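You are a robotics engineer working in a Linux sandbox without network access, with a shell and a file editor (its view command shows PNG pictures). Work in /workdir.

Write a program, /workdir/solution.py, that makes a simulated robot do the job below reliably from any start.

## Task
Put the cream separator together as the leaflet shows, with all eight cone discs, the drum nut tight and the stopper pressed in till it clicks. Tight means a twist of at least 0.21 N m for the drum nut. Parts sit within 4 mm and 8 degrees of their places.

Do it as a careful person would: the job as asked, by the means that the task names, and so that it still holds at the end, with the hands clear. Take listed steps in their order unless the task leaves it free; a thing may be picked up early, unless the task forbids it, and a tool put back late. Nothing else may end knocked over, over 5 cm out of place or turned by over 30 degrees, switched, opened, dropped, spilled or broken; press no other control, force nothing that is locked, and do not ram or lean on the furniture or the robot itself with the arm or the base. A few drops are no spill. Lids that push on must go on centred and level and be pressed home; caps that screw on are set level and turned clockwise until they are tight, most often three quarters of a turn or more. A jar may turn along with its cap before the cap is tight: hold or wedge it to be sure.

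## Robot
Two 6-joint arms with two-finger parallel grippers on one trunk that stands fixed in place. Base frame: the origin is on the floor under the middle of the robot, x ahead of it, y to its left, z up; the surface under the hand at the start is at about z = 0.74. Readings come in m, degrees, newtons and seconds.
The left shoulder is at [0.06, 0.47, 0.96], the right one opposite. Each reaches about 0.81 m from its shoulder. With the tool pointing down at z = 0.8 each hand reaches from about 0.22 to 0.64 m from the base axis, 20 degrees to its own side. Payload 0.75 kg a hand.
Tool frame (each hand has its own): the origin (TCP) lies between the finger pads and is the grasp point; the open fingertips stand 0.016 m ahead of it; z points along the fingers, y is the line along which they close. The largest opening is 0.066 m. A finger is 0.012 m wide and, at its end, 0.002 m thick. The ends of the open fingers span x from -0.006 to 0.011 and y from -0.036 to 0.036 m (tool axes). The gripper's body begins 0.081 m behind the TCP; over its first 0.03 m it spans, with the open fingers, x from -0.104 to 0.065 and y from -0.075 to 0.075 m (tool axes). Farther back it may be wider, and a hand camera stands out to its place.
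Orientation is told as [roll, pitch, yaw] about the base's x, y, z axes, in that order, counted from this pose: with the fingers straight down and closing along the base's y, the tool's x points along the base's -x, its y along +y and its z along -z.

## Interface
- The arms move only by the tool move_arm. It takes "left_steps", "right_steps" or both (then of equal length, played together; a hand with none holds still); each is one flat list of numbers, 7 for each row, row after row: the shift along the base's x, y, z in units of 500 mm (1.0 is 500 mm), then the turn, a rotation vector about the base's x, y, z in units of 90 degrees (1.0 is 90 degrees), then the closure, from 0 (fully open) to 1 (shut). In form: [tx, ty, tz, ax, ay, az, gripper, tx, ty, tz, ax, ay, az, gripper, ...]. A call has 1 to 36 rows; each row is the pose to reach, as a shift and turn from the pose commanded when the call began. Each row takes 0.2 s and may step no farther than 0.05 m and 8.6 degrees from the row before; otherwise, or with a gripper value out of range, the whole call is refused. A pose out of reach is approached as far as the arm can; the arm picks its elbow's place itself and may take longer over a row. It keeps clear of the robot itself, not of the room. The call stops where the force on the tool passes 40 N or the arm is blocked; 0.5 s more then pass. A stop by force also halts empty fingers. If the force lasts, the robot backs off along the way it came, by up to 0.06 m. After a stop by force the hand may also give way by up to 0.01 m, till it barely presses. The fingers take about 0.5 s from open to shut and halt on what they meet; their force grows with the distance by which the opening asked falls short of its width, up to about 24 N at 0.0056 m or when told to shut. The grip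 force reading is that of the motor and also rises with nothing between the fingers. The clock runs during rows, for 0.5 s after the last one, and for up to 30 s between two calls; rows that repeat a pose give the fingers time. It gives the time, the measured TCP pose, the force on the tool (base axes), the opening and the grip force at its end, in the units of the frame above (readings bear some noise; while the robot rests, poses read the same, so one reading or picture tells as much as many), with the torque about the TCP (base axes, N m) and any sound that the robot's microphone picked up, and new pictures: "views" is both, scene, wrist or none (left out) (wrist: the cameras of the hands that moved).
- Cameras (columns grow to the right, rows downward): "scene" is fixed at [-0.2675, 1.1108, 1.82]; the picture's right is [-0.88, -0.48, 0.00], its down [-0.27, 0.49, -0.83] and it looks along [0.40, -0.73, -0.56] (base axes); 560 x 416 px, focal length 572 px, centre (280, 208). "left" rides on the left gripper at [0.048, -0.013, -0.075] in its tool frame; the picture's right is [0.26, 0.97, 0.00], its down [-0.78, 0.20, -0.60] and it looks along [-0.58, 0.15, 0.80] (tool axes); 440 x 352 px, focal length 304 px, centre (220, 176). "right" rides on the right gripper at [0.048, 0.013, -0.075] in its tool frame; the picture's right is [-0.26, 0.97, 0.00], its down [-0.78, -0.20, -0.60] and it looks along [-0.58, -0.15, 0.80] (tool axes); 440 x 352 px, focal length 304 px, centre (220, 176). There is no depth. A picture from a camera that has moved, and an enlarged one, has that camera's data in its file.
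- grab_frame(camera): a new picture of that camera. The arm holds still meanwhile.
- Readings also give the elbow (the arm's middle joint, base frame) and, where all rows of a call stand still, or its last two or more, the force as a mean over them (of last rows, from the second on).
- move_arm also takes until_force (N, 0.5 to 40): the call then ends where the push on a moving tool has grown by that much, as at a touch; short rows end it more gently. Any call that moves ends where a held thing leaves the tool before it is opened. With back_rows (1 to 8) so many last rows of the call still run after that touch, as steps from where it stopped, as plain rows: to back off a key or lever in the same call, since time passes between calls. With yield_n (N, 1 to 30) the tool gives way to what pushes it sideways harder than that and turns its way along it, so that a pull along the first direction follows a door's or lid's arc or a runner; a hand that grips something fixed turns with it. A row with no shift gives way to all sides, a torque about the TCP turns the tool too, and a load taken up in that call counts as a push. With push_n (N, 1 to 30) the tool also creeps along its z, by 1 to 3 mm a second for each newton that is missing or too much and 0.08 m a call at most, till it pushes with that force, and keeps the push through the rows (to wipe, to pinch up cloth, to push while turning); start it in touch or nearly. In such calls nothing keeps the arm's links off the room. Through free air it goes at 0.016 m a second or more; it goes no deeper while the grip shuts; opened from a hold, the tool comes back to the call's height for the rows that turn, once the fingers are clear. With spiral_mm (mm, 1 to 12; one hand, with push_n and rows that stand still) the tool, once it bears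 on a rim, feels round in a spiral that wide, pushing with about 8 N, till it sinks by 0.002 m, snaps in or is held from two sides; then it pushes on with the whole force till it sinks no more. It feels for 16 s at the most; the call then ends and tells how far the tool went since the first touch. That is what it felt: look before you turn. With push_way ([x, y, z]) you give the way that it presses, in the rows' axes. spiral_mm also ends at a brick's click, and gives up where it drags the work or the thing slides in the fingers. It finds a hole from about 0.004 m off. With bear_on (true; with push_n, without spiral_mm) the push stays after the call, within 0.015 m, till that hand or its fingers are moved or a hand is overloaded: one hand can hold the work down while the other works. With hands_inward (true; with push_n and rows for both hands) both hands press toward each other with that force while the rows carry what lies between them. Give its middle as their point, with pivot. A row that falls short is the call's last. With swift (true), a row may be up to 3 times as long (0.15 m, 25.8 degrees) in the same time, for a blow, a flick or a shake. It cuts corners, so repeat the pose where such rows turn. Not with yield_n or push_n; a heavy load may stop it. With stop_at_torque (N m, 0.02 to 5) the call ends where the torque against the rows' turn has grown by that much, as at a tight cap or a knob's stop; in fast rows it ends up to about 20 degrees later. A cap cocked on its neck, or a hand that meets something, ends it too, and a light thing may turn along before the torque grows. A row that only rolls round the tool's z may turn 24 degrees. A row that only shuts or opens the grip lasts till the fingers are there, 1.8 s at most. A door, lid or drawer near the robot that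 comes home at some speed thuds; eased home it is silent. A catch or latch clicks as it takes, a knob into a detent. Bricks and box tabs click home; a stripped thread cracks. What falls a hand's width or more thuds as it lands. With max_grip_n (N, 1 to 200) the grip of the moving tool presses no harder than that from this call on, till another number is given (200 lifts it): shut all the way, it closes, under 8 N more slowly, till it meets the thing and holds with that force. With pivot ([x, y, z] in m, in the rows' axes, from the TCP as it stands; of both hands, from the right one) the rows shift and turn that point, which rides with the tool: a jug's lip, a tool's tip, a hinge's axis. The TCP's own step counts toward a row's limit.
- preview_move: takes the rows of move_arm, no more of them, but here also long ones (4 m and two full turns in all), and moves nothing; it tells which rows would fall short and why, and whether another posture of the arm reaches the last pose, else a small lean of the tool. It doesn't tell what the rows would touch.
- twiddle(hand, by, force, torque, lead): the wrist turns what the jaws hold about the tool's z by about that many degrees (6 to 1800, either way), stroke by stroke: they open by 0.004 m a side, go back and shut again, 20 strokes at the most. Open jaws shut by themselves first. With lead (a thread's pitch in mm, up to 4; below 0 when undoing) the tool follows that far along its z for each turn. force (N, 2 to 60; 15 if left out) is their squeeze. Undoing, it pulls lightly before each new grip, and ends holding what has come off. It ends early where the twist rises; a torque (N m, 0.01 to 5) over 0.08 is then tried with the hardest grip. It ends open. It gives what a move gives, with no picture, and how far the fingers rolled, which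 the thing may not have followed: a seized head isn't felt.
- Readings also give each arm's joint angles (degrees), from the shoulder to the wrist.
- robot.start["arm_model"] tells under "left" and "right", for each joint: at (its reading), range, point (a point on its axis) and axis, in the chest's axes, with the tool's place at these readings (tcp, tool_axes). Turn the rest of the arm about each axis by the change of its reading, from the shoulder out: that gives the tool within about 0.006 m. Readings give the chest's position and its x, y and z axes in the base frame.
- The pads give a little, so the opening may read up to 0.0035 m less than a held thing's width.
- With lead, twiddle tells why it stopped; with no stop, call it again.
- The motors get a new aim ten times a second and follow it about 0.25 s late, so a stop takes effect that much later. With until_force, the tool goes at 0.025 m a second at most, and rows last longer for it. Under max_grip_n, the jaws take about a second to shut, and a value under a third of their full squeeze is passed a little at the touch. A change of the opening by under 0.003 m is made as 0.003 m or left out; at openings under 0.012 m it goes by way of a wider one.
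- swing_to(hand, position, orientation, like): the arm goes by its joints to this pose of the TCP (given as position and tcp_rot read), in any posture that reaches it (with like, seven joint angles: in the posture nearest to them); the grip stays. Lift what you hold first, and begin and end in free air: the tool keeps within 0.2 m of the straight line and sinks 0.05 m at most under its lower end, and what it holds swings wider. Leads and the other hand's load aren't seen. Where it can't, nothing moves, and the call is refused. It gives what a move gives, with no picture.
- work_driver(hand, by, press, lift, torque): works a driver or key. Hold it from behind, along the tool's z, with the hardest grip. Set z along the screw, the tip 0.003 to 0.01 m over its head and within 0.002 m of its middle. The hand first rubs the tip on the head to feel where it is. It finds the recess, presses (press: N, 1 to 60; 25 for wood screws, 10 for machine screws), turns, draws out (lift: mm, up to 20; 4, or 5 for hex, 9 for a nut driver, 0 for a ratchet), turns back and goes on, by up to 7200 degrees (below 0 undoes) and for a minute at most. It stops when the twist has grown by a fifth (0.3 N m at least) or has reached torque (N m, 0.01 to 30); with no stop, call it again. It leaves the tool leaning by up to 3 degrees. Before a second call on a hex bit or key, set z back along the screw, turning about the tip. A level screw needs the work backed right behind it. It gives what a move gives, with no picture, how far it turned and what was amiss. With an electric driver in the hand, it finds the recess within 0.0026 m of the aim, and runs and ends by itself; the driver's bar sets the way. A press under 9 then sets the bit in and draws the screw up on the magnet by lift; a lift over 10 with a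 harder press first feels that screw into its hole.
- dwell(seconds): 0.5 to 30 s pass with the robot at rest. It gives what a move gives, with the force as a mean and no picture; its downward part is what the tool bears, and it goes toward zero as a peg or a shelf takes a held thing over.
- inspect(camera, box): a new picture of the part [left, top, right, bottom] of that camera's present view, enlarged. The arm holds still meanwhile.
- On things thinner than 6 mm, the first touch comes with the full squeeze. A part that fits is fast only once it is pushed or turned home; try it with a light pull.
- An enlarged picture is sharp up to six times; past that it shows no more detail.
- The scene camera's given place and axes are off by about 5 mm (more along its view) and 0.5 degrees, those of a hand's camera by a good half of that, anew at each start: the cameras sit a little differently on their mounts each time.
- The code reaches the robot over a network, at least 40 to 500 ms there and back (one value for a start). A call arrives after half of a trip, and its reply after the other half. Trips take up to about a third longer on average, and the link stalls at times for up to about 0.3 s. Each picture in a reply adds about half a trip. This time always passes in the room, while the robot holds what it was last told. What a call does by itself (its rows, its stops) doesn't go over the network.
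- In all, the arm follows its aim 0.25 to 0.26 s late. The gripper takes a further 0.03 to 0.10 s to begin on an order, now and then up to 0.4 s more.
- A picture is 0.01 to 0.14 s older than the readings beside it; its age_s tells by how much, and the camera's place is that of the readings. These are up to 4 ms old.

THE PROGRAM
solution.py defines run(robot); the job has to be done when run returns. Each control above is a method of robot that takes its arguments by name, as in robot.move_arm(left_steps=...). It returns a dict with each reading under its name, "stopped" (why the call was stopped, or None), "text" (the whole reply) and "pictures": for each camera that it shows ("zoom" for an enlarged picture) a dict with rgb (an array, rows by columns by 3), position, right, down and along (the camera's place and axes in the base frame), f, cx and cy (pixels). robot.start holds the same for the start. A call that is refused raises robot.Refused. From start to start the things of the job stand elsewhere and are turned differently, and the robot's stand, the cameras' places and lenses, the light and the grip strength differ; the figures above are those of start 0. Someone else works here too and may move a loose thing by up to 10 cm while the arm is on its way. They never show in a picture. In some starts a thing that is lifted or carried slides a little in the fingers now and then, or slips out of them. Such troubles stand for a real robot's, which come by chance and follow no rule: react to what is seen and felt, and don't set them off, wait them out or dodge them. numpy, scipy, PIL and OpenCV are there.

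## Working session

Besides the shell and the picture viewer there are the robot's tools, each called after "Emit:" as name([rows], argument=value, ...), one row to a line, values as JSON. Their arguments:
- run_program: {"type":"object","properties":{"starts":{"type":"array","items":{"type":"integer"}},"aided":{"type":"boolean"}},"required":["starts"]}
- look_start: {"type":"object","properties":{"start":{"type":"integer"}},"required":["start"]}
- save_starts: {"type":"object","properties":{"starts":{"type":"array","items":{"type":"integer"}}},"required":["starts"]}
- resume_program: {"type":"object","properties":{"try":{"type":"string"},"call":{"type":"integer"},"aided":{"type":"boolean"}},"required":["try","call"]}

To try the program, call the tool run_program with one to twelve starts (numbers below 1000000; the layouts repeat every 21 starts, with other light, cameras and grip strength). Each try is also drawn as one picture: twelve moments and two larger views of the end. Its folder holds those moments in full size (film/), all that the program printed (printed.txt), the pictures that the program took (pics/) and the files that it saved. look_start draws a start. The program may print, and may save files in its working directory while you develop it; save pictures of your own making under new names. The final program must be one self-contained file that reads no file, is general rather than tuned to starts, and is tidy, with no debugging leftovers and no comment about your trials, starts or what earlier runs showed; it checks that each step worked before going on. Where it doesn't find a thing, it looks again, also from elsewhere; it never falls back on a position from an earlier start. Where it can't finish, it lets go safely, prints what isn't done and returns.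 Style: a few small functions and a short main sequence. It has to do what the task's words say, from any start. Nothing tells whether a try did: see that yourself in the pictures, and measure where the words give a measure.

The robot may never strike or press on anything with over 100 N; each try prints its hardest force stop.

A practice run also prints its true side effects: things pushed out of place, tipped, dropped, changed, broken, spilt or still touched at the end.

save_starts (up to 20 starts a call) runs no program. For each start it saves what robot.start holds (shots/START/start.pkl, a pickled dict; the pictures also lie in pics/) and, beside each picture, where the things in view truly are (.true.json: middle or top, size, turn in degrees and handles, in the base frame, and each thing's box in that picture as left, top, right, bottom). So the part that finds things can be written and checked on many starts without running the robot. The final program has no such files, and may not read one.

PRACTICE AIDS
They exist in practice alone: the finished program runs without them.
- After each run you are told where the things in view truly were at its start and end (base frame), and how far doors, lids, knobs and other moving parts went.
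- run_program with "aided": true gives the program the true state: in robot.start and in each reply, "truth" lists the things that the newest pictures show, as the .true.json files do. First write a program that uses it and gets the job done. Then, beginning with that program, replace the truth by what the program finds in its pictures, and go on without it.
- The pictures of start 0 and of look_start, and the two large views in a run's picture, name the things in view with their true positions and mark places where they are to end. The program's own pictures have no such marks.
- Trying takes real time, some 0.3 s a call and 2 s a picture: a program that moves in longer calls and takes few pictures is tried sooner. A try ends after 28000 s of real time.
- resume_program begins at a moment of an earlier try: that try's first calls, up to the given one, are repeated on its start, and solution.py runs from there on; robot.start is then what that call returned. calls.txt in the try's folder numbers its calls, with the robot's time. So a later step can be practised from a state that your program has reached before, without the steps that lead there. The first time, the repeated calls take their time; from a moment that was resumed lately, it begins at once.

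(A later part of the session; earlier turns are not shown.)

```bash
cd /workdir; cat src/i_work.py
```

```text
# ---------------------------------------------------------------- handling

STAGE, TIGHT = 12 * MM, 0.27
PECKS = [0 * X] * 2 + [radius * MM * heading(2.4 * i) for i, radius in enumerate(np.linspace(1, 3, 10))]


def grasp(thing, hold, shift=0 * Z, turned=0.0):
    """The tool's pose for taking a thing, or shifted from there and turned clockwise round it."""
    pose = thing.stance() @ hand_on(thing.kind, hold.tilt, hold.side, hold.taking - turned)
    return nudged(pose, shift + digging(pose, opening(thing.kind)) * Z)


def line_up(bench, thing, hold):
    """The line along which the hand comes and goes.

    It is upright or, where that is crowded, runs along the fingers, which may also come a little more from the side.
    """
    def cost(way, swerve):
        stops = [arm.joints_for(grasp(thing, hold, part * headroom(kind) * way, swerve)) for part in (0, 0.5, 1)]
        return sum(strain(joints) + crowding(*room(arm, joints, opening(kind), points)) for joints in stops)

    arm, kind, points = hold.arm, thing.kind, bench.points(without=thing)
    if thing.stand or hold.place.has(thing):
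        return Z
    along = Z - np.tan(np.clip(hold.tilt, -60 * DEG, 60 * DEG)) * heading(hold.taking)
    way, swerve = min(itertools.product((Z, along), (0, 4 * DEG, -4 * DEG)),
                      key=lambda option: cost(*option) + 4 * (option[0] is along) + 4 * bool(option[1]))
    hold.taking -= swerve
    return way


def confirm(bench, thing, arm, shift):
    if not bench.look(arm, thing, shift, (0.5, 0.5, 3)):
        raise Trouble(f"the {thing.name} is not where it was")


def close_on(bench, thing, hold):
    """Brings the open fingers, which are about a thing, to their exact place and shuts them."""
    arm, width = hold.arm, thing.kind.grip[3]
    confirm(bench, thing, arm, (2, 2, 0.5))
    pose = grasp(thing, hold)
    arm.settle(pose, (PAD, 0, TIP), 1 * MM, 0.8 * MM)
    arm.grip(0)
    if abs(arm.gap - width + 1.2 * MM) > min(3 * MM, 0.45 * width):
        raise Trouble(f"the fingers missed the {thing.name}")
    off, wobble = inverse(pose) @ arm.tool(), np.minimum(thing.kind.wobble, 1)
    squared = pose @ frame(off[:3, 3] * [1, 0, 1], turn(turn_between(np.eye(3), off) * (wobble == 1)))
    thing.suppose(inverse(squared) @ thing.pose(), (0.7, 0.5, 0.7), wobble, arm)


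def take(bench, thing, hold):
    """Grips a thing."""
    arm, kind, way = hold.arm, thing.kind, line_up(bench, thing, hold)
    arm.grip(FULL_GAP)
    bench.go(arm, arm.joints_for(grasp(thing, hold, headroom(kind) * way)))
    arm.retreat = way
    confirm(bench, thing, arm, (4, 4, 0.5))
    arm.closure = 1 - opening(kind) / FULL_GAP
    for height in (headroom(kind) - HOVER + 5 * MM, 0):
        arm.straight(grasp(thing, hold, height * way), step=8 * MM)
        arm.settle(grasp(thing, hold, height * way), (PAD, 0, TIP), 1 * MM, 2 * MM)
    close_on(bench, thing, hold)


def measure_held(bench, thing, hold):
    if not hold.arm.holds(thing.kind):
        raise Slip(f"the {thing.name} has slipped out")
    if not foot_unseen(thing.kind, hold.tilt):
        bench.look(hold.arm, thing, (1.5, 0.6, 2.5), thing.kind.wobble)


def tool_for(thing, hold, level, offset=0 * X):
    """The tool's pose that has the held thing upright over its place, with the foot at this level."""
    local = thing.local()
    rotation = hand_on(thing.kind, hold.tilt, hold.side, hold.putting)[:3, :3]
    rotation = turn(np.cross(rotation @ local[:3, 2], Z)) @ rotation
    if hold.place.yaw is not None:
        rotation = turn((hold.place.yaw - bearing(rotation @ local[:3, 0])) * Z) @ rotation
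    rotation = turn(hold.place.slant * heading(hold.putting - np.pi / 2)) @ rotation
    return frame(hold.place.at(level) + offset - rotation @ local[:3, 3], rotation)


def twist(thing, hold, angle, level, **options):
    """Turns the held thing clockwise about its axis, aiming its foot at a level."""
    path, rows = [], max(round(abs(angle) / (6 * DEG)), 1)
    for _ in range(rows):
        hold.putting -= angle / rows
        path.append(hold.arm.joints_for(tool_for(thing, hold, level)))
    hold.arm.play(path, touching=True, **options)


def descend(thing, hold, goal, offset=0 * X, press=0.0):
    """Lets a held thing down to a level in short stages, or till it catches."""
    arm = hold.arm
    while thing.level() > goal + 2 * MM:
        arm.settle(tool_for(thing, hold, thing.level(), offset), thing.local()[:3, 3], upward=3 * MM, tries=2)
        level = thing.level()
        aim = max(level - STAGE, goal - press)
        arm.straight(tool_for(thing, hold, aim, offset), step=4 * MM)
        if level - thing.level() < 0.3 * (level - aim):
            return


def bring(bench, thing, hold):
    """Lifts a gripped thing and carries it to just over where its close fit begins."""
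    arm, place = hold.arm, hold.place
    if place.has(thing):
        arm.straight(tool_for(thing, hold, thing.highest() + 1 * MM + thing.kind.radius * place.slant), step=3 * MM)
        return
    around = [other.level() + other.kind.height for other in bench.things
              if other is not thing and np.linalg.norm((other.place() - thing.place())[:2]) < 0.03]
    arm.rise(arm.tool()[2, 3] + max([thing.level(), *around]) - thing.level() + HOVER)
    thing.stand = None
    measure_held(bench, thing, hold)
    bench.go(arm, arm.joints_for(tool_for(thing, hold, place.top + HOVER)))
    measure_held(bench, thing, hold)
    arm.straight(tool_for(thing, hold, place.top + 7 * MM + 0.5 * thing.kind.radius * place.slant), step=6 * MM)
    descend(thing, hold, max(place.entry, place.seat) + 6 * MM)


def lower(bench, thing, hold):
    """Lets a held thing down into its place. Where it catches, it is lifted a little and tried again just beside."""
    arm, place = hold.arm, hold.place
    goal, mouth, level = place.release or place.seat, max(place.entry, place.seat), thing.level()
    level = max(level - 2 * MM, mouth + 4 * MM) if level > mouth - 2 * MM else level
    for offset in PECKS:
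        measure_held(bench, thing, hold)
        arm.settle(tool_for(thing, hold, level, offset), thing.local()[:3, 3], 0.5 * MM, 2 * MM, tries=6)
        slack = arm.slack.copy()
        descend(thing, hold, goal, offset, (1 if place.release else 4) * MM)
        if place.twist and not place.fasten:
            find_key(thing, hold)
        arm.ease()
        measure_held(bench, thing, hold)
        if thing.highest() < goal + 4.5 * MM:
            return
        level, arm.slack = thing.highest() + 4 * MM, slack
        for touching in (True, False, False):
            if thing.highest() < level - 1.5 * MM:
                arm.straight(tool_for(thing, hold, level + 2 * MM, offset), step=4 * MM, touching=touching)
    raise Trouble(f"the {thing.name} does not go into its place")


def feel(thing, hold, offset):
    """Lets the stopper, which swivels in the fingers under a push, down into the tube or only lightly onto its rim."""
    arm, goal, levels = hold.arm, hold.place.release, [np.inf, thing.level()]
    for aim in np.arange(levels[1] - 6 * MM, goal - 10 * MM, -3 * MM):
        arm.straight(tool_for(thing, hold, aim, offset), step=3 * MM, touching=True)
        levels.append(thing.level())
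        if levels[-1] < goal + 2 * MM or levels[-3] - levels[-1] < 1.5 * MM:
            return


def insert(bench, thing, hold):
    """Lets the stopper into the bowl's tube. It is measured beside the tube, with whose rims its shiny foot would blend."""
    arm, place, offsets = hold.arm, hold.place, iter(PECKS)
    arm.clicked = False
    while thing.level() > place.release + 4.5 * MM:
        offset = next(offsets, None)
        if offset is None:
            raise Trouble("the stopper does not go into the bowl")
        arm.straight(tool_for(thing, hold, place.entry + 15 * MM), step=4 * MM, touching=True)
        arm.straight(tool_for(thing, hold, place.entry + 35 * MM, -35 * MM * heading(hold.putting)))
        measure_held(bench, thing, hold)
        arm.straight(tool_for(thing, hold, place.entry + 18 * MM, offset), step=6 * MM)
        bench.look(arm, thing, (0.2, 0.2, 0.2), (0.2, 0.2, 0.2))
        descend(thing, hold, place.entry + 5 * MM, offset)
        arm.settle(tool_for(thing, hold, place.entry + 4 * MM, offset), thing.local()[:3, 3], 0.5 * MM, 2 * MM, tries=6)
        feel(thing, hold, offset)


def nest(bench, thing, hold):
    """Dips the ring's low edge into the drum base and brings it close to the wall, so that the rest can follow."""
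    arm, place, uphill = hold.arm, hold.place, heading(hold.putting)
    for shift, level in ((3, place.entry + 3 * MM), (2, place.release), (-1, place.release)):
        measure_held(bench, thing, hold)
        pose = tool_for(thing, hold, level, shift * MM * uphill)
        if shift > 0:
            arm.straight(pose, step=3 * MM)
        arm.settle(pose, thing.local()[:3, 3], 0.5 * MM, 1 * MM)


def tuck(bench, thing, place):
    """Wipes the ring's high side off the wall of the drum base and down, with the shut fingertips."""
    arm, kind, high = bench.right, thing.kind, bearing(-thing.pose()[:3, 2])
    stance = frame(place.at(place.release - 3 * MM))
    costs = hold_costs(arm, kind, stance, HOVER, 0, bench.points(without=thing))
    costs += 20 * wrap(AZIMUTHS + np.array([[90], [-90]]) * DEG - high) ** 2
    i, j, k = np.unravel_index(costs.argmin(), costs.shape)
    hand, outward = hand_on(kind, TILTS[i], (1, -1)[j], AZIMUTHS[k]), heading(AZIMUTHS[k] + (90, -90)[j] * DEG)
    try:
        arm.grip(0)
        bench.go(arm, arm.joints_for(nudged(stance @ hand, 25 * MM * Z)))
        bench.look(arm, thing, (1, 1, 1), (2, 2, 1))
        for shift, height in ((6.5, 7), (6.5, 0), (-2, 0), (-2, -5)):
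            pose = frame(place.at(place.release + (height - 3) * MM) + shift * MM * outward) @ hand
            arm.straight(pose, step=3 * MM, touching=height <= 0)
            if height > 0:
                arm.settle(pose, (PAD, 0, TIP))
    except Trouble as trouble:
        print(trouble)
    arm.ease()
    arm.rise(TABLE + place.top + HOVER)
    arm.grip(FULL_GAP)
    expect(thing, place)
    if not bench.inspect(thing):
        bench.search(thing)


def find_key(thing, hold):
    """Turns the drum base on the square spindle till it drops."""
    start, seat = hold.putting, hold.place.seat
    while thing.level() > seat + 4 * MM and start - hold.putting < hold.place.twist:
        twist(thing, hold, 16 * DEG, seat)
    if thing.level() > seat + 4 * MM:
        twist(thing, hold, hold.putting - start, hold.place.top + 4 * MM)
    elif hold.putting != start:
        twist(thing, hold, -8 * DEG, seat - 5 * MM)


def regrip(bench, thing, hold):
    """Opens the fingers on the nut, turns them back to where a stroke begins and grips it anew."""
    arm, level = hold.arm, thing.level()
    turned = (hold.taking - bearing(arm.tool()[:3, 1]) + 100 * DEG) % (2 * np.pi) - 10 * DEG
    hold.putting = hold.taking - turned
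    arm.straight(tool_for(thing, hold, level + 0.5 * MM), touching=True)
    thing.suppose(frame(thing.place()), (0.5, 0.5, 0.5))
    arm.grip(opening(thing.kind))
    parts = easing(abs(turned) / (7 * DEG))
    arm.play([arm.joints_for(grasp(thing, hold, 2 * MM * Z, (1 - part) * turned)) for part in parts])
    arm.settle(grasp(thing, hold, 0.5 * MM * Z), (PAD, 0, TIP), 1.5 * MM, 1.5 * MM, tries=2)
    close_on(bench, thing, hold)
    hold.putting = hold.taking


def screw(thing, hold, angle, level):
    """Turns the nut down towards a level, and tells whether it has by now stopped the hand twice at its seat."""
    seated = thing.level() < hold.place.seat + 2.5 * MM
    twist(thing, hold, angle, level, stop_at_torque=TIGHT)
    hold.place.stops += seated and bool(hold.arm.reply["stopped"])
    return hold.place.stops >= 2


def tighten(bench, thing, hold):
    """Starts the nut on its thread and screws it down, till it is tight or the fingers long only slip on it."""
    place, slipped = hold.place, 0
    if screw(thing, hold, place.twist, thing.level() - 3 * MM):
        return
    let_go(hold.arm, thing, thing.level() + thing.kind.height)
    thing.suppose(frame(thing.place()), (1, 1, 1))
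    best, stroke = longest_stroke(bench, thing, place)
    vars(hold).update(vars(best))
    take(bench, thing, hold)
    for _ in range(int(4500 * DEG / stroke)):
        slipped += stroke * (thing.level() < place.seat + 1 * MM)
        if screw(thing, hold, stroke, max(thing.level() - 2 * MM, place.seat - 1 * MM)) or slipped > 1100 * DEG:
            return
        regrip(bench, thing, hold)
    raise Trouble("the drum nut does not get tight")


def press(bench, thing, hold):
    """Pushes the stopper down till it clicks: in the fingers or, if they slip on it, with their tips on its knob."""
    arm, top = hold.arm, thing.kind.height * Z
    pose = tool_for(thing, hold, hold.place.seat)
    if arm.bear_down(pose, thing.local()[:3, 3]):
        return
    let_go(arm, thing, hold.place.seat + thing.kind.height - 10 * MM)
    expect(thing, hold.place)
    if bench.look(arm, thing, (1, 1, 1), (5, 5, 1)) and thing.lean() < 5 * DEG:
        tip = np.array([PAD + 4 * MM * np.sign(hold.tilt), 0, TIP])
        pose[:3, 3] += apply(thing.pose(), top) - apply(pose, tip)
        arm.grip(8 * MM)
        arm.straight(nudged(pose, 3 * MM * Z), step=4 * MM)
        arm.settle(nudged(pose, 3 * MM * Z), tip)
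        if arm.bear_down(pose, tip):
            return
    raise Trouble("the stopper does not click")


def let_go(arm, thing, level):
    """Opens the fingers a little and lifts them to a level before they open fully."""
    arm.ease()
    if arm.closure == 1:
        arm.grip(min(arm.gap + 10 * MM, FULL_GAP))
    thing.suppose(thing.pose(), (0.5, 0.5, 0.5), (0.3, 0.3, 2))
    arm.rise(TABLE + level + 35 * MM)
    arm.grip(FULL_GAP)


def lay_down(bench, thing, hold):
    """Lays the held stopper on the table: slanted onto its foot, and then over, so that it swivels in the fingers."""
    arm = hold.arm
    arm.ease()
    arm.rise(arm.tool()[2, 3] + 2 * HOVER)
    lying, tilt = lying_place(bench, thing, hold)
    end, along = on_lying(lying, thing.kind, tilt), thing.kind.grip[1] * lying[:3, 2]
    arc = [nudged(end, turn(-part * abs(tilt - hold.tilt) * lying[:3, 1]) @ along - along) for part in 1 - easing(14)]
    bench.go(arm, arm.joints_for(nudged(arc[0], HOVER * Z)))
    arm.straight(arc[0], step=5 * MM)
    arm.play([arm.joints_for(pose) for pose in arc])
    arm.settle(end, pinch(thing.kind), 3 * MM)
    let_go(arm, thing, 2 * thing.kind.radius)
    thing.suppose(lying, (3, 3, 0.5))


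def put(bench, thing, hold):
    """Carries a gripped thing to its place, sets it in and lets go. The stopper is laid down if it is not to be pressed in."""
    place = hold.place
    if thing.kind.slender and not place.fasten:
        return lay_down(bench, thing, hold)
    bring(bench, thing, hold)
    (nest if place.slant else insert if thing.kind.slender else lower)(bench, thing, hold)
    if place.fasten:
        place.fasten(bench, thing, hold)
    let_go(hold.arm, thing, max(place.top, place.seat + thing.kind.height))
    expect(thing, place)


def expect(thing, place):
    thing.suppose(frame(place.at(place.seat), turn(thing.yaw() * Z)), (0.5, 0.5, 0.5), (0.3, 0.3, 2))
    thing.stand = place.anchor if place.anchor.name == thing.kind.stand else None


def way_back(thing, hold):
    """The hold that returns a thing to where it is now."""
    place = place_on(thing.stand, thing.kind) if thing.stand else Place(mark(thing.place()), thing.level(), thing.level())
    return dataclasses.replace(hold, place=place, putting=hold.taking)


def break_off(bench, thing, hold, back):
    """Frees the hand after a mishap, setting down what it still holds, and guesses where that leaves the thing."""
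    arm = hold.arm
    if thing.holder and arm.holds(thing.kind) and (thing.kind.slender or not hold.place.has(thing)):
        with contextlib.suppress(Trouble):
            return put(bench, thing, back)
    let_go(arm, thing, max(arm.tool()[2, 3] - TABLE + 20 * MM, thing.level() + thing.kind.height))
    below = [place for place in (hold.place, back.place) if place.aside(thing) < 30 * MM]
    expect(thing, [*below, Place(mark(thing.place()), 0)][0])


def move(bench, thing, hold, work=None):
    """Takes a thing to the hold's place, or works with it and puts it back, and tells whether that went as planned.

    Either way the hands are empty afterwards, and the thing has been seen where it then is.
    """
    back, done = way_back(thing, hold), False
    try:
        take(bench, thing, hold)
        if work:
            bring(bench, thing, hold)
            work()
        put(bench, thing, back if work else hold)
        done = True
    except Trouble as trouble:
        print(trouble)
        break_off(bench, thing, hold, back)
    seat, seen = thing.level(), bench.inspect(thing)
    placed, rise = hold.place.has(thing), thing.level() - seat
    astray = not done and (rise < -2.3 * MM and not (placed and hold.place.fasten) or rise > 6 * MM and not placed)
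    if not seen or astray or (thing.stand and thing.lean() > 7 * DEG):
        bench.search(thing)
    return done


def push(bench, later, thing):
    """Pushes a thing that no hand can get at along the table, with the stopper as a rod."""
    def stroke():
        arm, level, way = hold.arm, hold.place.seat, end.place.at(0) - hold.place.at(0)
        arm.settle(tool_for(rod, hold, level), rod.local()[:3, 3], upward=1 * MM)
        arm.straight(tool_for(rod, end, level), step=3 * MM)
        thing.suppose(nudged(thing.pose(), way - (GAP - 6 * MM) * unit(way)), (3, 3, 0.5))
        arm.straight(tool_for(rod, end, level, -6 * MM * unit(way)), step=3 * MM)
        arm.straight(tool_for(rod, end, end.place.top + HOVER, -6 * MM * unit(way)))

    rod = bench.named("stopper")[0]
    if rod is thing:
        return False
    hold, end = plan_push(bench, later, thing, rod)
    if hold.cost == np.inf:
        return False
    move(bench, rod, hold, stroke)
    if not bench.inspect(thing, (6, 6, 0.5), (0.3, 0.3, 10)):
        bench.search(thing)
    return True
```

```bash
cd /workdir; cat src/g_bench.py
```

```text
# ---------------------------------------------------------------- the bench

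SURVEY = {"right": [(70, 0.24, -15), (44, 0.24, -15), (18, 0.24, -15), (-8, 0.24, -15), (-34, 0.24, -15),
                    (-28, 0.5, 0), (-6, 0.5, 0), (16, 0.5, 0), (38, 0.5, 0), (60, 0.5, 0),
                    (45, 0.57, 30, 150), (20, 0.57, 30, 150), (-5, 0.57, 30, 150)],
          "left": [(-15, 0.24, -15), (-42, 0.24, -15), (-70, 0.24, -15), (-70, 0.5, 0), (-50, 0.5, 0), (-30, 0.5, 0),
                   (-10, 0.5, 0), (-25, 0.55, 30, -150), (-50, 0.55, 30, -150)]}
BOARD = 12 * MM
PARKED = {"right": (-30, 0.25, 0), "left": (20, 0.25, 0)}
LOOSE = ["bowl", "skim milk spout", "cream spout", "float chamber", "drum base", "drum hood", "sealing ring",
         "disc carrier", "necked disc", *["cone disc"] * 8, "float", "stopper", "drum nut"]


def posture(arm, waist, radius, tilt, roll=0):
    """Joint readings with the tool well over the table, at a radius from the shoulder."""
    position = arm.shoulder + radius * heading(waist * DEG) + 0.07 * Z
    return solve(frame(position, pointing(waist * DEG, tilt * DEG)), arm.shoulder) + [0, 0, 0, 0, 0, roll * DEG]


class Bench:
    """The two arms and what they know of the table."""

    def __init__(self, robot):
        self.belief = Filter()
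        self.right, self.left = self.arms = [Arm(robot, name, self.belief) for name in ("right", "left")]
        self.things, self.stack, self.edge = [], [], None

    def named(self, name):
        return [thing for thing in self.things if thing.name == name and thing not in self.stack]

    def points(self, without=None):
        """All that the arms keep clear of; the tower is given a wide berth."""
        skins = [thing.skin() for thing in self.things if thing is not without and not thing.holder]
        return np.vstack([PLATFORM, *skins, *(apply(part.pose(), part.kind.berth) for part in self.stack)])

    def go(self, arm, goal):
        """Takes an arm to these joint readings, with the other one out of its way."""
        other = self.left if arm is self.right else self.right
        parked = posture(other, *PARKED[other.name])
        for mover, joints in ((other, parked), (arm, goal)):
            if mover is arm or np.abs(mover.joints - joints).max() > 15 * DEG:
                load = [solid(apply(thing.local(), thing.kind.skin[::3])) for thing in self.things
                        if thing.holder is mover]
                travel(mover, joints, self.points(), load)

    def visits(self, arm, postures):
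        """Takes an arm to each of these postures in turn, leaving out those that it does not get to."""
        for joints in postures:
            try:
                self.go(arm, joints)
            except Trouble as trouble:
                print(trouble)
            else:
                yield joints

    def park(self):
        """Opens the hands and takes them away from the work."""
        for arm in self.arms:
            with contextlib.suppress(Trouble):
                arm.grip(FULL_GAP)
                self.go(arm, posture(arm, *PARKED[arm.name]))

    def picture(self, arm):
        arm.stay(views="wrist")
        return View(arm, arm.reply["pictures"][arm.name])

    def measure(self, view, thing, least=0.4):
        """Fits a thing in a view and learns from the fit if it is a good one."""
        fit = Fit(view, thing, self.things)
        if fit.good(least):
            fit.accept()
        return fit

    def look(self, arm, thing, shift, spin):
        """Takes a picture, brings all in it up to date, and tells whether a thing is there.

        It may have moved by shift (mm) and spin (degrees), and is sought further off before it is given up.
        """
        view = self.picture(arm)
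        for other in self.things:
            if other is not thing and other.kind.rims and not other.holder and view.faces(other):
                fit = self.measure(view, other, 0.5)
                other.missed = fit.support < 0.12 if fit.size > 250 and other.kind.paint else other.missed
        shift, spin, thing.missed = np.array(shift), np.array(spin), False
        thing.doubt(0.3 * shift, 0.3 * spin)
        fit, factor = seek(view, thing, self.things, shift, spin), 1
        if not fit.good(0.5):
            further = seek(view, thing, self.things, 3.5 * shift, 3.5 * spin)
            fit, factor = (further, 3.5) if further.clarity() > 1.2 * fit.clarity() else (fit, 1)
        thing.doubt(0.4 * factor * shift, 0.4 * factor * spin)
        fit = Fit(view, thing, self.things, guess=fit)
        if fit.good(0.3):
            fit.accept()
        return fit.good(0.3)

    def calibrate(self, arm, views):
        """Finds how the camera sits on the hand from where it shows the fingers."""
        still = np.median([view.rgb for view in views], axis=0).astype(np.uint8)
        view = View(arm, dict(arm.reply["pictures"][arm.name], rgb=still))
        view.fingers = []
        for side in (1, -1, 1, -1):
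            finger = Thing("finger", np.eye(4), self.belief)
            finger.holder, finger.rods = arm, finger_rods(arm.gap, side)
            self.measure(view, finger)

    def tour(self, arm, aside=0):
        points, stops = self.points(), [posture(arm, waist - aside * arm.side, *rest) for waist, *rest in SURVEY[arm.name]]
        clear = [joints for joints in stops if clearance(arm, joints, FULL_GAP, points) > 22 * MM]
        return [self.picture(arm) for _ in self.visits(arm, clear)]

    def survey(self):
        """Finds all parts; for one that is not in the pictures it goes round again, a little to the side."""
        views = []
        for arm in self.arms:
            views += self.tour(arm)
            self.calibrate(arm, [view for view in views if view.arm is arm])
        for name in ["housing"] + LOOSE:
            thing = Thing(name, np.eye(4), self.belief)
            if not self.find(thing, views):
                views += [view for arm in self.arms for view in self.tour(arm, 10)]
                if not self.find(thing, views):
                    raise Trouble(f"the {name} was not found")
        self.stack = self.named("housing")
        self.edge = min(thing.place()[1] - thing.kind.radius for thing in self.things)

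    def viewpoints(self, arm, point, distance):
        """Clear postures that show a point from about so far, each unlike the ones before it."""
        points, options = self.points(), []
        for tilt, azimuth, factor in itertools.product(TILTS[2:-2], AZIMUTHS[::2], (0.8, 1, 1.3, 1.7)):
            rotation = pointing(azimuth, tilt)
            sight = rotation @ unit(np.array([-0.4, -0.08 * arm.side, 0.9]))
            pose = frame(point - factor * distance * sight - rotation @ arm.lens[:3, 3], rotation)
            joints = solve(pose, arm.shoulder) - arm.belief.mean[arm.zero]
            cost = abs(factor - 1) + 3 * (sight[2] + 0.85) ** 2 + 0.3 * np.abs(joints - arm.joints).sum()
            options.append((cost + strain(joints), sight, joints))
        sights = []
        for cost, sight, joints in sorted(options, key=lambda option: option[0]):
            if cost < np.inf and all(sight @ other < np.cos(22 * DEG) for other in sights):
                if clearance(arm, joints, FULL_GAP, points) > 22 * MM:
                    sights.append(sight)
                    yield joints

    def nearest_arm(self, point):
        return min(self.arms, key=lambda arm: np.linalg.norm(point - arm.shoulder))

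    def inspect(self, thing, shift=(2.5, 2.5, 4), spin=(6, 6, 3), sightings=1):
        """Looks at a thing from up to three sides, and tells whether it is seen so often about where it should be."""
        arm = self.nearest_arm(thing.place())
        for _ in self.visits(arm, itertools.islice(self.viewpoints(arm, thing.middle(), 0.2), 3)):
            sightings -= self.look(arm, thing, shift, spin)
            if not sightings:
                return True
        return False

    def search(self, thing):
        """Looks for a thing that is not where it was: round about first, then all over the table."""
        point = np.append(thing.place()[:2], TABLE)
        near = self.nearest_arm(point)
        views = [self.picture(near) for _ in self.visits(near, itertools.islice(self.viewpoints(near, point, 0.3), 4))]
        for arm, aside in ((None, 0), *itertools.product(self.arms, (0, 10))):
            views += self.tour(arm, aside) if arm else []
            if self.find(thing, views, tumbled=True):
                lean = thing.lean()
                if self.inspect(thing, (3, 3, 3), (2, 2, 3), sightings=2) and abs(thing.lean() - lean) < 9 * DEG:
                    return
        raise Trouble(f"the {thing.name} was not found")

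    def guesses(self, thing, views, level, count=8):
        """Distinct free poses in which the views may show a thing, the likeliest first; with no level it is lying."""
        found, chosen, kind = [], [], thing.kind
        taken = [(other.place()[:2], other.kind.radius) for other in self.things if other.kind.paint]
        for view in views:
            for score, pose in sprawls(view, thing.name) if level is None else peaks(view, kind, TABLE + level):
                thing.base = pose
                if (all(np.hypot(*(thing.middle()[:2] - at)) > radius + kind.radius - 10 * MM for at, radius in taken)
                        and view.shows(apply(pose, circle(*kind.profile[kind.rims[0]], 12)), self.things).any()):
                    found.append((score * (0.3 + view.painted(thing, ())), pose, view))
        for _, pose, view in sorted(found, key=lambda guess: -guess[0]):
            if len(chosen) < count and all(strides(pose, other, 15 * MM, 15 * DEG) > 1 for other, _ in chosen):
                chosen.append((pose, view))
        return chosen

    def stand_under(self, thing):
        """The stand that a thing is on, by its level: a known one or a new one."""
        if not thing.kind.stand or abs(thing.level() - thing.kind.rest) > 4 * MM or thing.lean() > 45 * DEG:
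            return None
        stand = Thing(thing.kind.stand, frame([*thing.place()[:2], TABLE]), Filter())
        return next((other for other in self.named(stand.name) if np.linalg.norm(other.place() - stand.place()) < 0.02), stand)

    def likeness(self, thing, pose, view, views, askew):
        """How well all views bear out that a thing has the pose in which one of them seems to show it, and that pose.

        If it may lie askew, its lean is taken from that view.
        """
        thing.suppose(pose, (4, 4, 0.5 + 3 * askew), (0.2 + 4 * askew, 0.2 + 4 * askew, 5))
        if askew:
            thing.base = pose = seek(view, thing, self.things, (4, 4, 4), (15, 15, 3)).end()
        others = [*self.things, self.stand_under(thing)]
        fits = [Fit(other, thing, others) for other in views if other.faces(thing)]
        support = sum(fit.support * fit.size for fit in fits) / (sum(fit.size for fit in fits) + 30)
        return support * (0.5 + 0.5 * view.painted(thing, self.things)) - 0.1 * askew, pose

    def find(self, thing, views, tumbled=False):
        """Searches the views for a thing, which may have tumbled, and adds it to what is known if it is there."""
        self.things = [other for other in self.things if other is not thing]
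        thing.suppose(np.eye(4), (0, 0, 0))
        thing.rods = []
        levels = {thing.kind.rest, 0, BOARD, None if thing.kind.tall else 0} if tumbled else {thing.kind.rest}
        rated = [(*self.likeness(thing, pose, view, views, askew), view, askew)
                 for level in levels for pose, view in self.guesses(thing, views, level) for askew in {False, tumbled}]
        likeness, pose, first, askew = max(rated, key=lambda guess: guess[0], default=(0, None, None, None))
        if likeness < 0.3:
            return False
        thing.suppose(pose, (20, 20, 0.5 + 5 * askew), (0.2 + 6 * askew, 0.2 + 6 * askew, 5))
        thing.stand = self.stand_under(thing)
        new = [thing] + [thing.stand] * (thing.stand not in [None, *self.things])
        self.things += new
        views = [view for view in views if view.faces(thing) and view is not first]
        self.measure(first, thing)
        self.measure_all(views, thing)
        for stand in new[1:]:
            stand.belief, stand.slots = self.belief, self.belief.add(np.zeros(6))
            stand.suppose(frame([*thing.place()[:2], TABLE]), (1.5, 1.5, 0.5))
        for part in new:
            if part.kind.rods:
                self.orient(part, [first, *views])
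        return True

    def measure_all(self, views, thing):
        """Learns from several views of a thing, the clearest first."""
        clarity = {view: Fit(view, thing, self.things).clarity() for view in views}
        while clarity:
            fit = Fit(max(clarity, key=clarity.get), thing, self.things)
            clarity[fit.view] = fit.clarity()
            if clarity[fit.view] == max(clarity.values()) and clarity.pop(fit.view) > 0.15 and fit.good():
                fit.accept()

    def orient(self, thing, views):
        """Finds how a thing with straight edges or a pipe is turned."""
        def merit(yaw):
            thing.base, total = stance @ frame(rotation=turn(yaw * Z)), 0
            for view in views:
                points, steps = view.outline(thing, (), functools.partial(rod_edges, thing.kind.rods))
                if len(points):
                    pixels, normals, lengths = view.normals(points, steps, view.camera())
                    total += lengths @ (view.agreement(pixels[:, None] + NEARBY, normals).max(axis=1) - 0.3)
            return total

        stance, thing.rods = thing.stance(), thing.kind.rods
        thing.suppose(stance, (0, 0, 0))
        yaw = max(np.arange(0, 360, 3) * DEG, key=merit)
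        thing.suppose(stance @ frame(rotation=turn(yaw * Z)), (1, 1, 0.3), (0.2, 0.2, 3))
        self.measure_all(views, thing)
```

```bash
cd /workdir; cat src/h_plan.py src/f_plan.py
```

```text
# ---------------------------------------------------------------- planning a move

@dataclass
class Place:
    """Where a part is to go: onto the axis of another. Heights are those of the part's foot over the table."""
    anchor: Thing
    seat: float
    top: float = 0          # of what it has to clear on the way there
    entry: float = 0        # where the close fit begins
    release: float = 0      # where it is let go, if the fingers do not follow it to its seat
    yaw: float = None       # of its pipe
    twist: float = 0        # by how much the hand has to turn it there
    slant: float = 0        # by how much it is tipped to go in with one edge first
    fasten: object = None   # what makes it fast
    stops: int = 0          # how often it has stopped the hand that turns it there

    def at(self, level):
        pose = self.anchor.pose()
        return pose[:3, 3] + pose[:3, 2] * (TABLE + level - pose[2, 3])

    def aside(self, thing):
        return np.linalg.norm(thing.place() - self.at(thing.level()))

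    def has(self, thing):
        """Whether a thing is at this place, if not yet in it."""
        return self.aside(thing) < 15 * MM and self.seat - 8 * MM < thing.level() < max(self.top, self.seat) + 15 * MM

    def seats(self, thing, settings=1):
        """Whether a thing is seen in this place. The oftener it has been set there, the less its seeming height counts."""
        turned = 0 if self.yaw is None else abs(wrap(thing.yaw() - self.yaw))
        margin = (2.5 + 2 * np.clip(settings, 1, 4)) * MM
        return self.has(thing) and self.aside(thing) < 3.5 * MM and thing.highest() < self.seat + margin and turned < 5 * DEG


@dataclass
class Hold:
    """How an arm takes a part to a place."""
    cost: float
    tilt: float
    side: int
    taking: float
    putting: float
    arm: Arm
    place: Place


HOVER, GAP = 22 * MM, 14 * MM
RELAY, EASY, HARD, CRAMPED = 2, 5, 7, 50


def headroom(kind):
    """How far over its grip the hand has its fingertips well clear of a part."""
    return kind.height - kind.grip[1] + kind.grip[2] + HOVER


def mark(point):
    return Thing("mark", frame([*point[:2], TABLE]), Filter())


def place_on(stand, kind):
    return Place(stand, kind.rest, stand.kind.height, stand.kind.height - 16 * MM * (stand.name == "peg"))


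def taking_costs(bench, thing, stance=None):
    """For each arm, the costs of the holds on a thing where it is."""
    stance, points = thing.stance() if stance is None else stance, bench.points(without=thing)
    return {arm: hold_costs(arm, thing.kind, stance, headroom(thing.kind), opening(thing.kind), points)
            for arm in bench.arms}


def putting_costs(bench, thing, place):
    """For each arm, the costs of the holds on a thing at a place."""
    kind, low, points = thing.kind, place.release or place.seat, bench.points(without=thing)
    lift, gap = max(place.top + HOVER - low, headroom(kind)), min(kind.grip[3] + 8 * MM, FULL_GAP)
    costs = {arm: hold_costs(arm, kind, frame(place.at(low)), lift, gap, points, place.slant) for arm in bench.arms}
    for cost in costs.values() if place.fasten else ():
        cost[[foot_unseen(kind, tilt) for tilt in TILTS]] = np.inf
    return {arm: np.max([np.roll(cost, shift, axis=2) for shift in range(round(place.twist / AZIMUTHS[1]) + 1)], axis=0)
            for arm, cost in costs.items()}


def cheapest(holds):
    return min(holds, key=lambda hold: hold.cost, default=Hold(np.inf, *[None] * 6))


def either_arm(taking, putting, place, pipe=None, turned=None):
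    turned = turned if pipe is None else place.yaw - pipe
    return cheapest(Hold(*best_hold(taking[arm], putting[arm], turned, pipe), arm, place) for arm in taking)


def room_at(points, spot):
    """How near the points come to a spot, as seen from above."""
    return np.linalg.norm(points[:, :2] - spot[:2], axis=1).min()


def room_along(points, start, end):
    return min(room_at(points, spot) for spot in np.linspace(start, end, 7)[1:])


def resting_places(bench, thing, count=4):
    """Free places to put a thing down: within the best reach of the right arm and, from the left side, of both arms."""
    def for_right(point):
        return abs(np.hypot(*(point - bench.right.shoulder)[:2]) - 0.42)

    def for_both(point):
        return max(np.hypot(*(point - arm.shoulder)[:2]) for arm in bench.arms)

    if thing.kind.stand and not thing.kind.slender:
        taken = [other.stand for other in bench.things if other is not thing]
        free = [(0, place_on(stand, thing.kind)) for stand in bench.named(thing.kind.stand) if stand not in taken]
    else:
        points, width = bench.points(without=thing)[::3], np.hypot(*thing.kind.skin[:, :2].T).max()
        gaps = [(room_at(points, spot) - width, spot)
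                for spot in grid(np.arange(0.28, 0.57, 0.02), np.arange(bench.edge + 0.04, 0.35, 0.02), TABLE)]
        free = [(min(gap, 0.09), Place(mark(spot), 0)) for gap, spot in gaps if gap > 0.04]
    places = []
    for awkward in (for_right, for_both)[:1 + int(thing.place()[1] > bench.stack[0].place()[1])]:
        wanted = len(places) + count
        for _, place in sorted(free, key=lambda option: awkward(option[1].at(0)) - 2 * option[0]):
            if len(places) < wanted and all(np.linalg.norm(place.at(0) - other.at(0)) > 0.05 for other in places):
                places.append(place)
    return places


def lying_place(bench, thing, hold):
    """A pose for the held stopper to lie in and be easily taken up again, and the hold's tilt once it has swivelled into it."""
    def cost(arm, lying, tilt):
        joints = arm.joints_for(on_lying(lying, kind, tilt))
        return strain(joints) + crowding(*room(arm, joints, opening(kind), points))

    kind, points, options = thing.kind, bench.points(), []
    for place, yaw in itertools.product(resting_places(bench, thing), AZIMUTHS):
        lying = frame(place.at(0), turn(yaw * Z)) @ kind.fallen()
        again = sum(min(cost(bench.right, lying, tilt * DEG), HARD) for tilt in (-48, 38, 50))
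        for tilt in np.clip(hold.tilt + np.array([56, -56]) * DEG, -90 * DEG, 90 * DEG):
            options.append((cost(hold.arm, lying, tilt) + again, lying, tilt))
    least, lying, tilt = min(options, key=lambda option: option[0], default=(np.inf, None, None))
    if least == np.inf:
        raise Trouble(f"there is no room to lay the {thing.name} down")
    return lying, tilt


def relay(bench, later, thing, place):
    """The best hold for putting a thing down where it can be taken on to its place when the bench is as it is later."""
    pipe, holds = None if place.yaw is None else thing.yaw(), []
    taking, putting = taking_costs(bench, thing), putting_costs(later, thing, place)
    if thing.kind.slender:
        hold = either_arm(taking, taking, Place(mark(thing.place()), 0))
        return dataclasses.replace(hold, cost=hold.cost + RELAY + HARD)
    for stop in resting_places(bench, thing):
        resting, retaking = putting_costs(bench, thing, stop), taking_costs(later, thing, frame(stop.at(stop.seat)))
        for stop.yaw in [None] if pipe is None else AZIMUTHS:
            holds.append(either_arm(taking, resting, dataclasses.replace(stop), pipe))
            holds[-1].cost += RELAY + either_arm(retaking, putting, place, stop.yaw).cost
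    return cheapest(holds)


def plan(bench, thing, place):
    """The best hold for taking a thing to its place or, if there is no easy one, to a place on the way there."""
    pipe, turned = None if place.yaw is None else thing.yaw(), 0 if place.has(thing) else None
    direct = either_arm(taking_costs(bench, thing), putting_costs(bench, thing, place), place, pipe, turned)
    return direct if direct.cost < RELAY + 0.5 else cheapest([direct, relay(bench, bench, thing, place)])


def longest_stroke(bench, thing, place):
    """The hold with which an arm can turn a thing in its place furthest clockwise, and that angle."""
    options = []
    for arm, costs in putting_costs(bench, thing, dataclasses.replace(place, twist=0)).items():
        for (i, tilt), (k, azimuth) in itertools.product(enumerate(TILTS), enumerate(AZIMUTHS)):
            worst = np.maximum.accumulate(costs[i, 0, (k - np.arange(18)) % len(AZIMUTHS)])[3:]
            total = worst + 3 * abs(tilt) + 6 / AZIMUTHS[3:18]
            options.append((Hold(total.min(), tilt, 1, azimuth, azimuth, arm, place), AZIMUTHS[3 + total.argmin()]))
    return min(options, key=lambda option: option[0].cost)


def safe(bench, thing, spot):
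    """Whether a thing can be pushed to a spot without nearing the table's edge or the end of the arms' reach."""
    return spot[0] < max(thing.place()[0], 0.68) and spot[1] > min(thing.place()[1], bench.edge + 0.04)


def free_pushes(bench, points, thing, radius):
    """Where a rod begins, the direction and the length of each push for which the table has room."""
    for direction, length in itertools.product(map(heading, AZIMUTHS), np.array([25, 40, 55]) * MM):
        centre, way = thing.place(), length * direction
        start = centre - (radius + GAP) * direction
        if (safe(bench, thing, centre + way) and room_along(points, centre, centre + way) > thing.kind.radius + 3 * MM
                and room_along(points, start - 0.2 * way, start + way) > 10 * MM):
            yield start, direction, length


def handy_spots(points, benches, thing):
    """Free spots at which a thing can be taken on one of these benches, the nearest first."""
    for shift in sorted(grid(*[np.arange(-0.14, 0.15, 0.02)] * 2, 0), key=np.linalg.norm)[1:]:
        spot = thing.place() + shift
        if safe(benches[0], thing, spot) and room_at(points, spot) > thing.kind.radius + 3 * MM:
            if any(costs.min() < EASY for bench in set(benches) for costs in taking_costs(bench, thing, frame(spot)).values()):
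                yield spot


def strokes(bench, rod, taking, start, end, level, top):
    """Pairs of holds on a rod for both ends of a stroke; on the way it may turn and lean a little more or less."""
    def costs(point, slant):
        place = Place(mark(point), level, top, slant=slant)
        return place, putting_costs(bench, rod, place)

    direction = unit(end - start)
    firsts = [costs(start - slant * (top - level + 6 * MM) * direction, slant) for slant in AZIMUTHS[:4]]
    lasts, swing = [costs(end, slant) for slant in AZIMUTHS[:4]], np.abs(np.cos(AZIMUTHS - bearing(direction)))
    for (here, first), (there, last), turned in itertools.product(firsts, lasts, range(-2, 3)):
        if abs(here.slant - there.slant) < 15 * DEG:
            both = {arm: np.maximum(first[arm], np.roll(last[arm], -turned, axis=2)) + swing for arm in first}
            hold = either_arm(taking, both, here)
            hold.cost += 3 * here.slant + 2 * abs(here.slant - there.slant) + 0.3 * abs(turned)
            yield hold, dataclasses.replace(hold, place=there, putting=hold.putting + turned * AZIMUTHS[1])


def plan_push(bench, later, thing, rod):
    """The holds on a rod at both ends of the best push of a thing towards a spot where it can be taken."""
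    def remainder(goal):
        return min((np.linalg.norm(spot - goal) + 50 * MM * (room_along(points, goal, spot) < thing.kind.radius)
                    for spot in spots), default=np.inf) / MM

    widening, rise = np.diff(thing.kind.profile, axis=0).T
    radius, level = thing.kind.profile[np.argmax(rise * (widening == 0))]
    points, taking, best = bench.points(without=thing), taking_costs(bench, rod), (cheapest([]), None)
    spots = list(itertools.islice(handy_spots(points, (bench, later), thing), 12))
    rated = [(remainder(thing.place() + length * direction), start, start + (length + GAP - 6 * MM) * direction)
             for start, direction, length in free_pushes(bench, points, thing, radius)]
    for cost, start, end in sorted(rated, key=lambda push: push[0]):
        if cost < min(best[0].cost - 6, remainder(thing.place())):
            for first, last in strokes(bench, rod, taking, start, end, level + 6 * MM, thing.kind.height):
                first.cost += cost
                best = min(best, (first, last), key=lambda pair: pair[0].cost)
    return best


# ---------------------------------------------------------------- keeping clear

def brick(*spans):
    return solid(np.array(list(itertools.product(*spans))) * MM)


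HAND = [brick((-25, 25), (-75, 75), (-100, -78)), brick((20, 65), (-30, 30), (-100, -72)),
        brick((-106, -20), (-30, 30), (-145, -95)), brick((-32, 32), (-35, 35), (-235, -95))]
PLATFORM = np.array([[x, y, 0.84] for x in (0.177, 0.15, 0.12, 0.09) for y in np.arange(-0.9, 0.9, 0.015)])


def distances(bodies, points):
    return np.array([(planes[:, :3] @ points.T + planes[:, 3:]).max(axis=0).min(initial=0.1) for _, planes in bodies])


def room(arm, joints, gap, points, load=(), own=np.zeros((0, 3))):
    """How far the fingers and their load, and how far hand and forearm are from the points and the table."""
    _, places, tool = chain(joints + arm.belief.mean[arm.zero], arm.shoulder)
    points = apply(inverse(tool), np.vstack([points, own]))
    foreign = np.arange(len(points)) < len(points) - len(own)
    sizes = np.einsum("ij,ij->i", points, points)
    tips = distances(fingers(round(gap, 3)), points[foreign & (sizes < 0.11 ** 2)])
    tips = np.concatenate([tips, distances(load, points[sizes < 0.22 ** 2])])
    floor = [apply(tool, corners)[:, 2].min() - TABLE - 4 * MM for corners, _ in HAND]
    body = np.minimum(distances(HAND, points[(sizes < 0.27 ** 2) & (points[:, 2] < -0.03)]), floor)
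    wrist, elbow = apply(inverse(tool), places[[3, 2]])
    far = points[points[:, 2] < -0.08] - wrist
    along = np.clip(far @ (elbow - wrist) / 0.3 ** 2, 0, 1)
    forearm = np.linalg.norm(far - np.outer(along, elbow - wrist), axis=1).min(initial=0.2) - 0.05
    return tips, np.append(body, forearm)


def clearance(arm, joints, gap, points, load=()):
    return min(part.min() for part in room(arm, joints, gap, points, load))


def strain(joints):
    """A cost that grows towards the joints' limits."""
    slack = np.minimum(joints - LOWEST, HIGHEST - joints)
    return np.sum((3 * DEG / (slack + 2 * DEG)) ** 2) + 0.1 * joints[3] ** 2 + 0.02 / joints[4] ** 2 if slack.min() > 0 else np.inf


def crowding(tips, body):
    """A cost that grows as the hand nears things."""
    if tips.min() < -2 * MM or body.min() < -4 * MM:
        return np.inf
    return np.sum((3 * MM / (tips + 3 * MM)) ** 2) + np.sum((14 * MM / (body.clip(0) + 2 * MM)) ** 2 - 20 * body.clip(max=0) / MM)


def detours(arm, goal, lowest, attempt):
    """Pairs of postures to pass on the way to the goal: ever higher over its ends, then scattered about those."""
    levels, chance = np.arange(lowest, 1.3, 0.04), np.random.default_rng(attempt)
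    plain = levels[:0] if attempt else levels
    for level, scatter in [*zip(plain, 0 * plain), *zip(chance.choice(levels, 150), np.linspace(3, 20, 150) * DEG)]:
        stops = [arm.raised(end, level) if arm.tool(end)[2, 3] < level else end for end in (arm.joints, goal)]
        stops += scatter * chance.standard_normal((2, 6)) * [1, 0.7, 0.7, 1, 1, 4]
        yield np.clip(stops, np.minimum(LOWEST, [arm.joints, goal]), np.maximum(HIGHEST, [arm.joints, goal]))


def route(arm, goal, points, load=(), attempt=0):
    """Rows to the goal that keep clear of the points; near its ends the way may be as narrow as it is there."""
    def space(joints):
        return np.append(np.concatenate(room(arm, joints, arm.gap, points, load)), arm.tool(joints)[2, 3] - TABLE)

    def shortfall(joints):
        ways = [np.linalg.norm(arm.tool(joints)[:3, 3] - end[:3, 3]) + 0.1 * np.linalg.norm(turn_between(arm.tool(joints), end))
                for end in ends]
        needed = np.min([np.minimum(gap - 3 * MM + 0.2 * way, 30 * MM) for gap, way in zip(gaps, ways)], axis=0)
        return max(((needed - space(joints)) / (np.maximum(needed, 0) + 6 * MM)).max(), 0)

    ends, gaps = [arm.tool(), arm.tool(goal)], [space(arm.joints), space(goal)]
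    hang = max([0, *(-(corners @ ends[0][2, :3]).min() for corners, _ in load)])
    far = np.linalg.norm((ends[1] - ends[0])[:2, 3]) > 0.1
    best, least = None, 0.85
    for stops in detours(arm, goal, TABLE + 0.13 + hang if far else min(end[2, 3] for end in ends), attempt):
        stops = [arm.joints, *stops, goal]
        rows = [row for start, end in zip(stops, stops[1:]) if np.any(start != end) for row in arm.sweep(start, end)]
        if all(shortfall(row) < least for row in rows[::4] + rows):
            best, least = rows, max(map(shortfall, rows), default=0) - 0.05
        if least < 0.05:
            break
    if best is None:
        raise Trouble(f"the {arm.name} arm has no clear way")
    return best


def travel(arm, goal, points, load=()):
    """Takes an arm to these joint readings. Where it does not get through, it tries another way."""
    for attempt in range(3):
        try:
            if arm.play(route(arm, goal, points, load, attempt)):
                arm.retreat = Z
                if np.abs(arm.slack).max() > 1.5 * DEG:
                    arm.rebase(arm.lead())
                return
        except Slip:
            raise
        except Trouble as trouble:
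            print(trouble)
    raise Trouble(f"the {arm.name} arm does not get there")


# ---------------------------------------------------------------- choosing a hold

TILTS = np.array([-55, -48, -40, -30, -20, -10, 0, 10, 20, 30, 38, 45, 50, 55, 65, 78]) * DEG
AZIMUTHS = np.arange(0, 360, 12) * DEG


def hand_on(kind, tilt, side, azimuth, slant=0.0):
    """The tool's pose from the foot of a part that it holds; side tells which wall a pinch takes."""
    pads = frame((0, side * kind.grip[0], kind.grip[1]), turn(-side * kind.flare * X) @ pointing(0, tilt))
    return frame(rotation=turn(azimuth * Z) @ turn(-slant * Y)) @ pads @ frame(-pinch(kind))


def on_lying(pose, kind, tilt):
    """The tool's pose for holding a part that lies like that from above."""
    return pose @ hand_on(kind, tilt, 1, np.pi * (tilt < 0))


def opening(kind):
    return min(kind.grip[3] + 16 * MM, FULL_GAP)


def digging(pose, gap):
    """How far the fingertips would be under the table's top, beyond just touching it."""
    tips = apply(pose, np.vstack([finger_section(gap, side, 0) for side in (1, -1)]))
    return max(TABLE - 1 * MM - tips[:, 2].min(), 0)


def foot_unseen(kind, tilt):
    """Whether the hand's camera misses the foot of a slender part, and with it how that leans in the fingers."""
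    return kind.slender and abs(tilt) > 15 * DEG and tilt > -45 * DEG


def hold_costs(arm, kind, stance, lift, gap, points, slant=0.0):
    """The cost of each hold (tilt, side, azimuth) on a part that stands like that and is lifted off its place."""
    costs = np.full((len(TILTS), 2, len(AZIMUTHS)), np.inf)
    own = apply(stance, kind.skin[np.hypot(*kind.skin[:, :2].T) < kind.radius + MM])
    points = points[np.linalg.norm(points - stance[:3, 3], axis=1) < 0.55]
    for (i, tilt), (j, side), (k, azimuth) in itertools.product(
            enumerate(TILTS), enumerate((1, -1) if kind.grip[0] else (1,)), enumerate(AZIMUTHS)):
        pose = stance @ hand_on(kind, tilt, side, azimuth, slant)
        if within_limits(solve(pose, arm.shoulder) + [0, 0, 8 * DEG, 0, 0, 0]) and digging(pose, gap) < kind.grip[2]:
            low, high = arm.joints_for(pose), arm.joints_for(nudged(pose, lift * Z))
            leaning = (1.6 if kind.tall else 0.4) * (tilt + slant) ** 2 + 3 * (tilt > 60 * DEG)
            cost = max(strain(low), strain(high)) + leaning + 0.02 * low[5] ** 2 + digging(pose, gap) / MM
            if cost < np.inf:
                costs[i, j, k] = cost + crowding(*room(arm, low, gap, points, own=own))
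    return costs


def best_hold(taking, putting, turned=None, pipe=None):
    """The least cost of taking and putting, with its tilt, side and both azimuths.

    The hand keeps away from a pipe that points that way, and turns by as much as the part is to be turned.
    """
    if pipe is not None:
        taking = np.where(np.abs(wrap(AZIMUTHS + np.array([[90], [-90]]) * DEG - pipe)) < 30 * DEG, np.inf, taking)
    total = taking[..., :, None] + putting[..., None, :]
    if turned is not None:
        total = np.where(np.abs(wrap(AZIMUTHS - AZIMUTHS[:, None] - turned)) > AZIMUTHS[1] * 0.51, np.inf, total)
    i, j, take, put = np.unravel_index(total.argmin(), total.shape)
    return total.min(), TILTS[i], (1, -1)[j], AZIMUTHS[take], AZIMUTHS[put]
```

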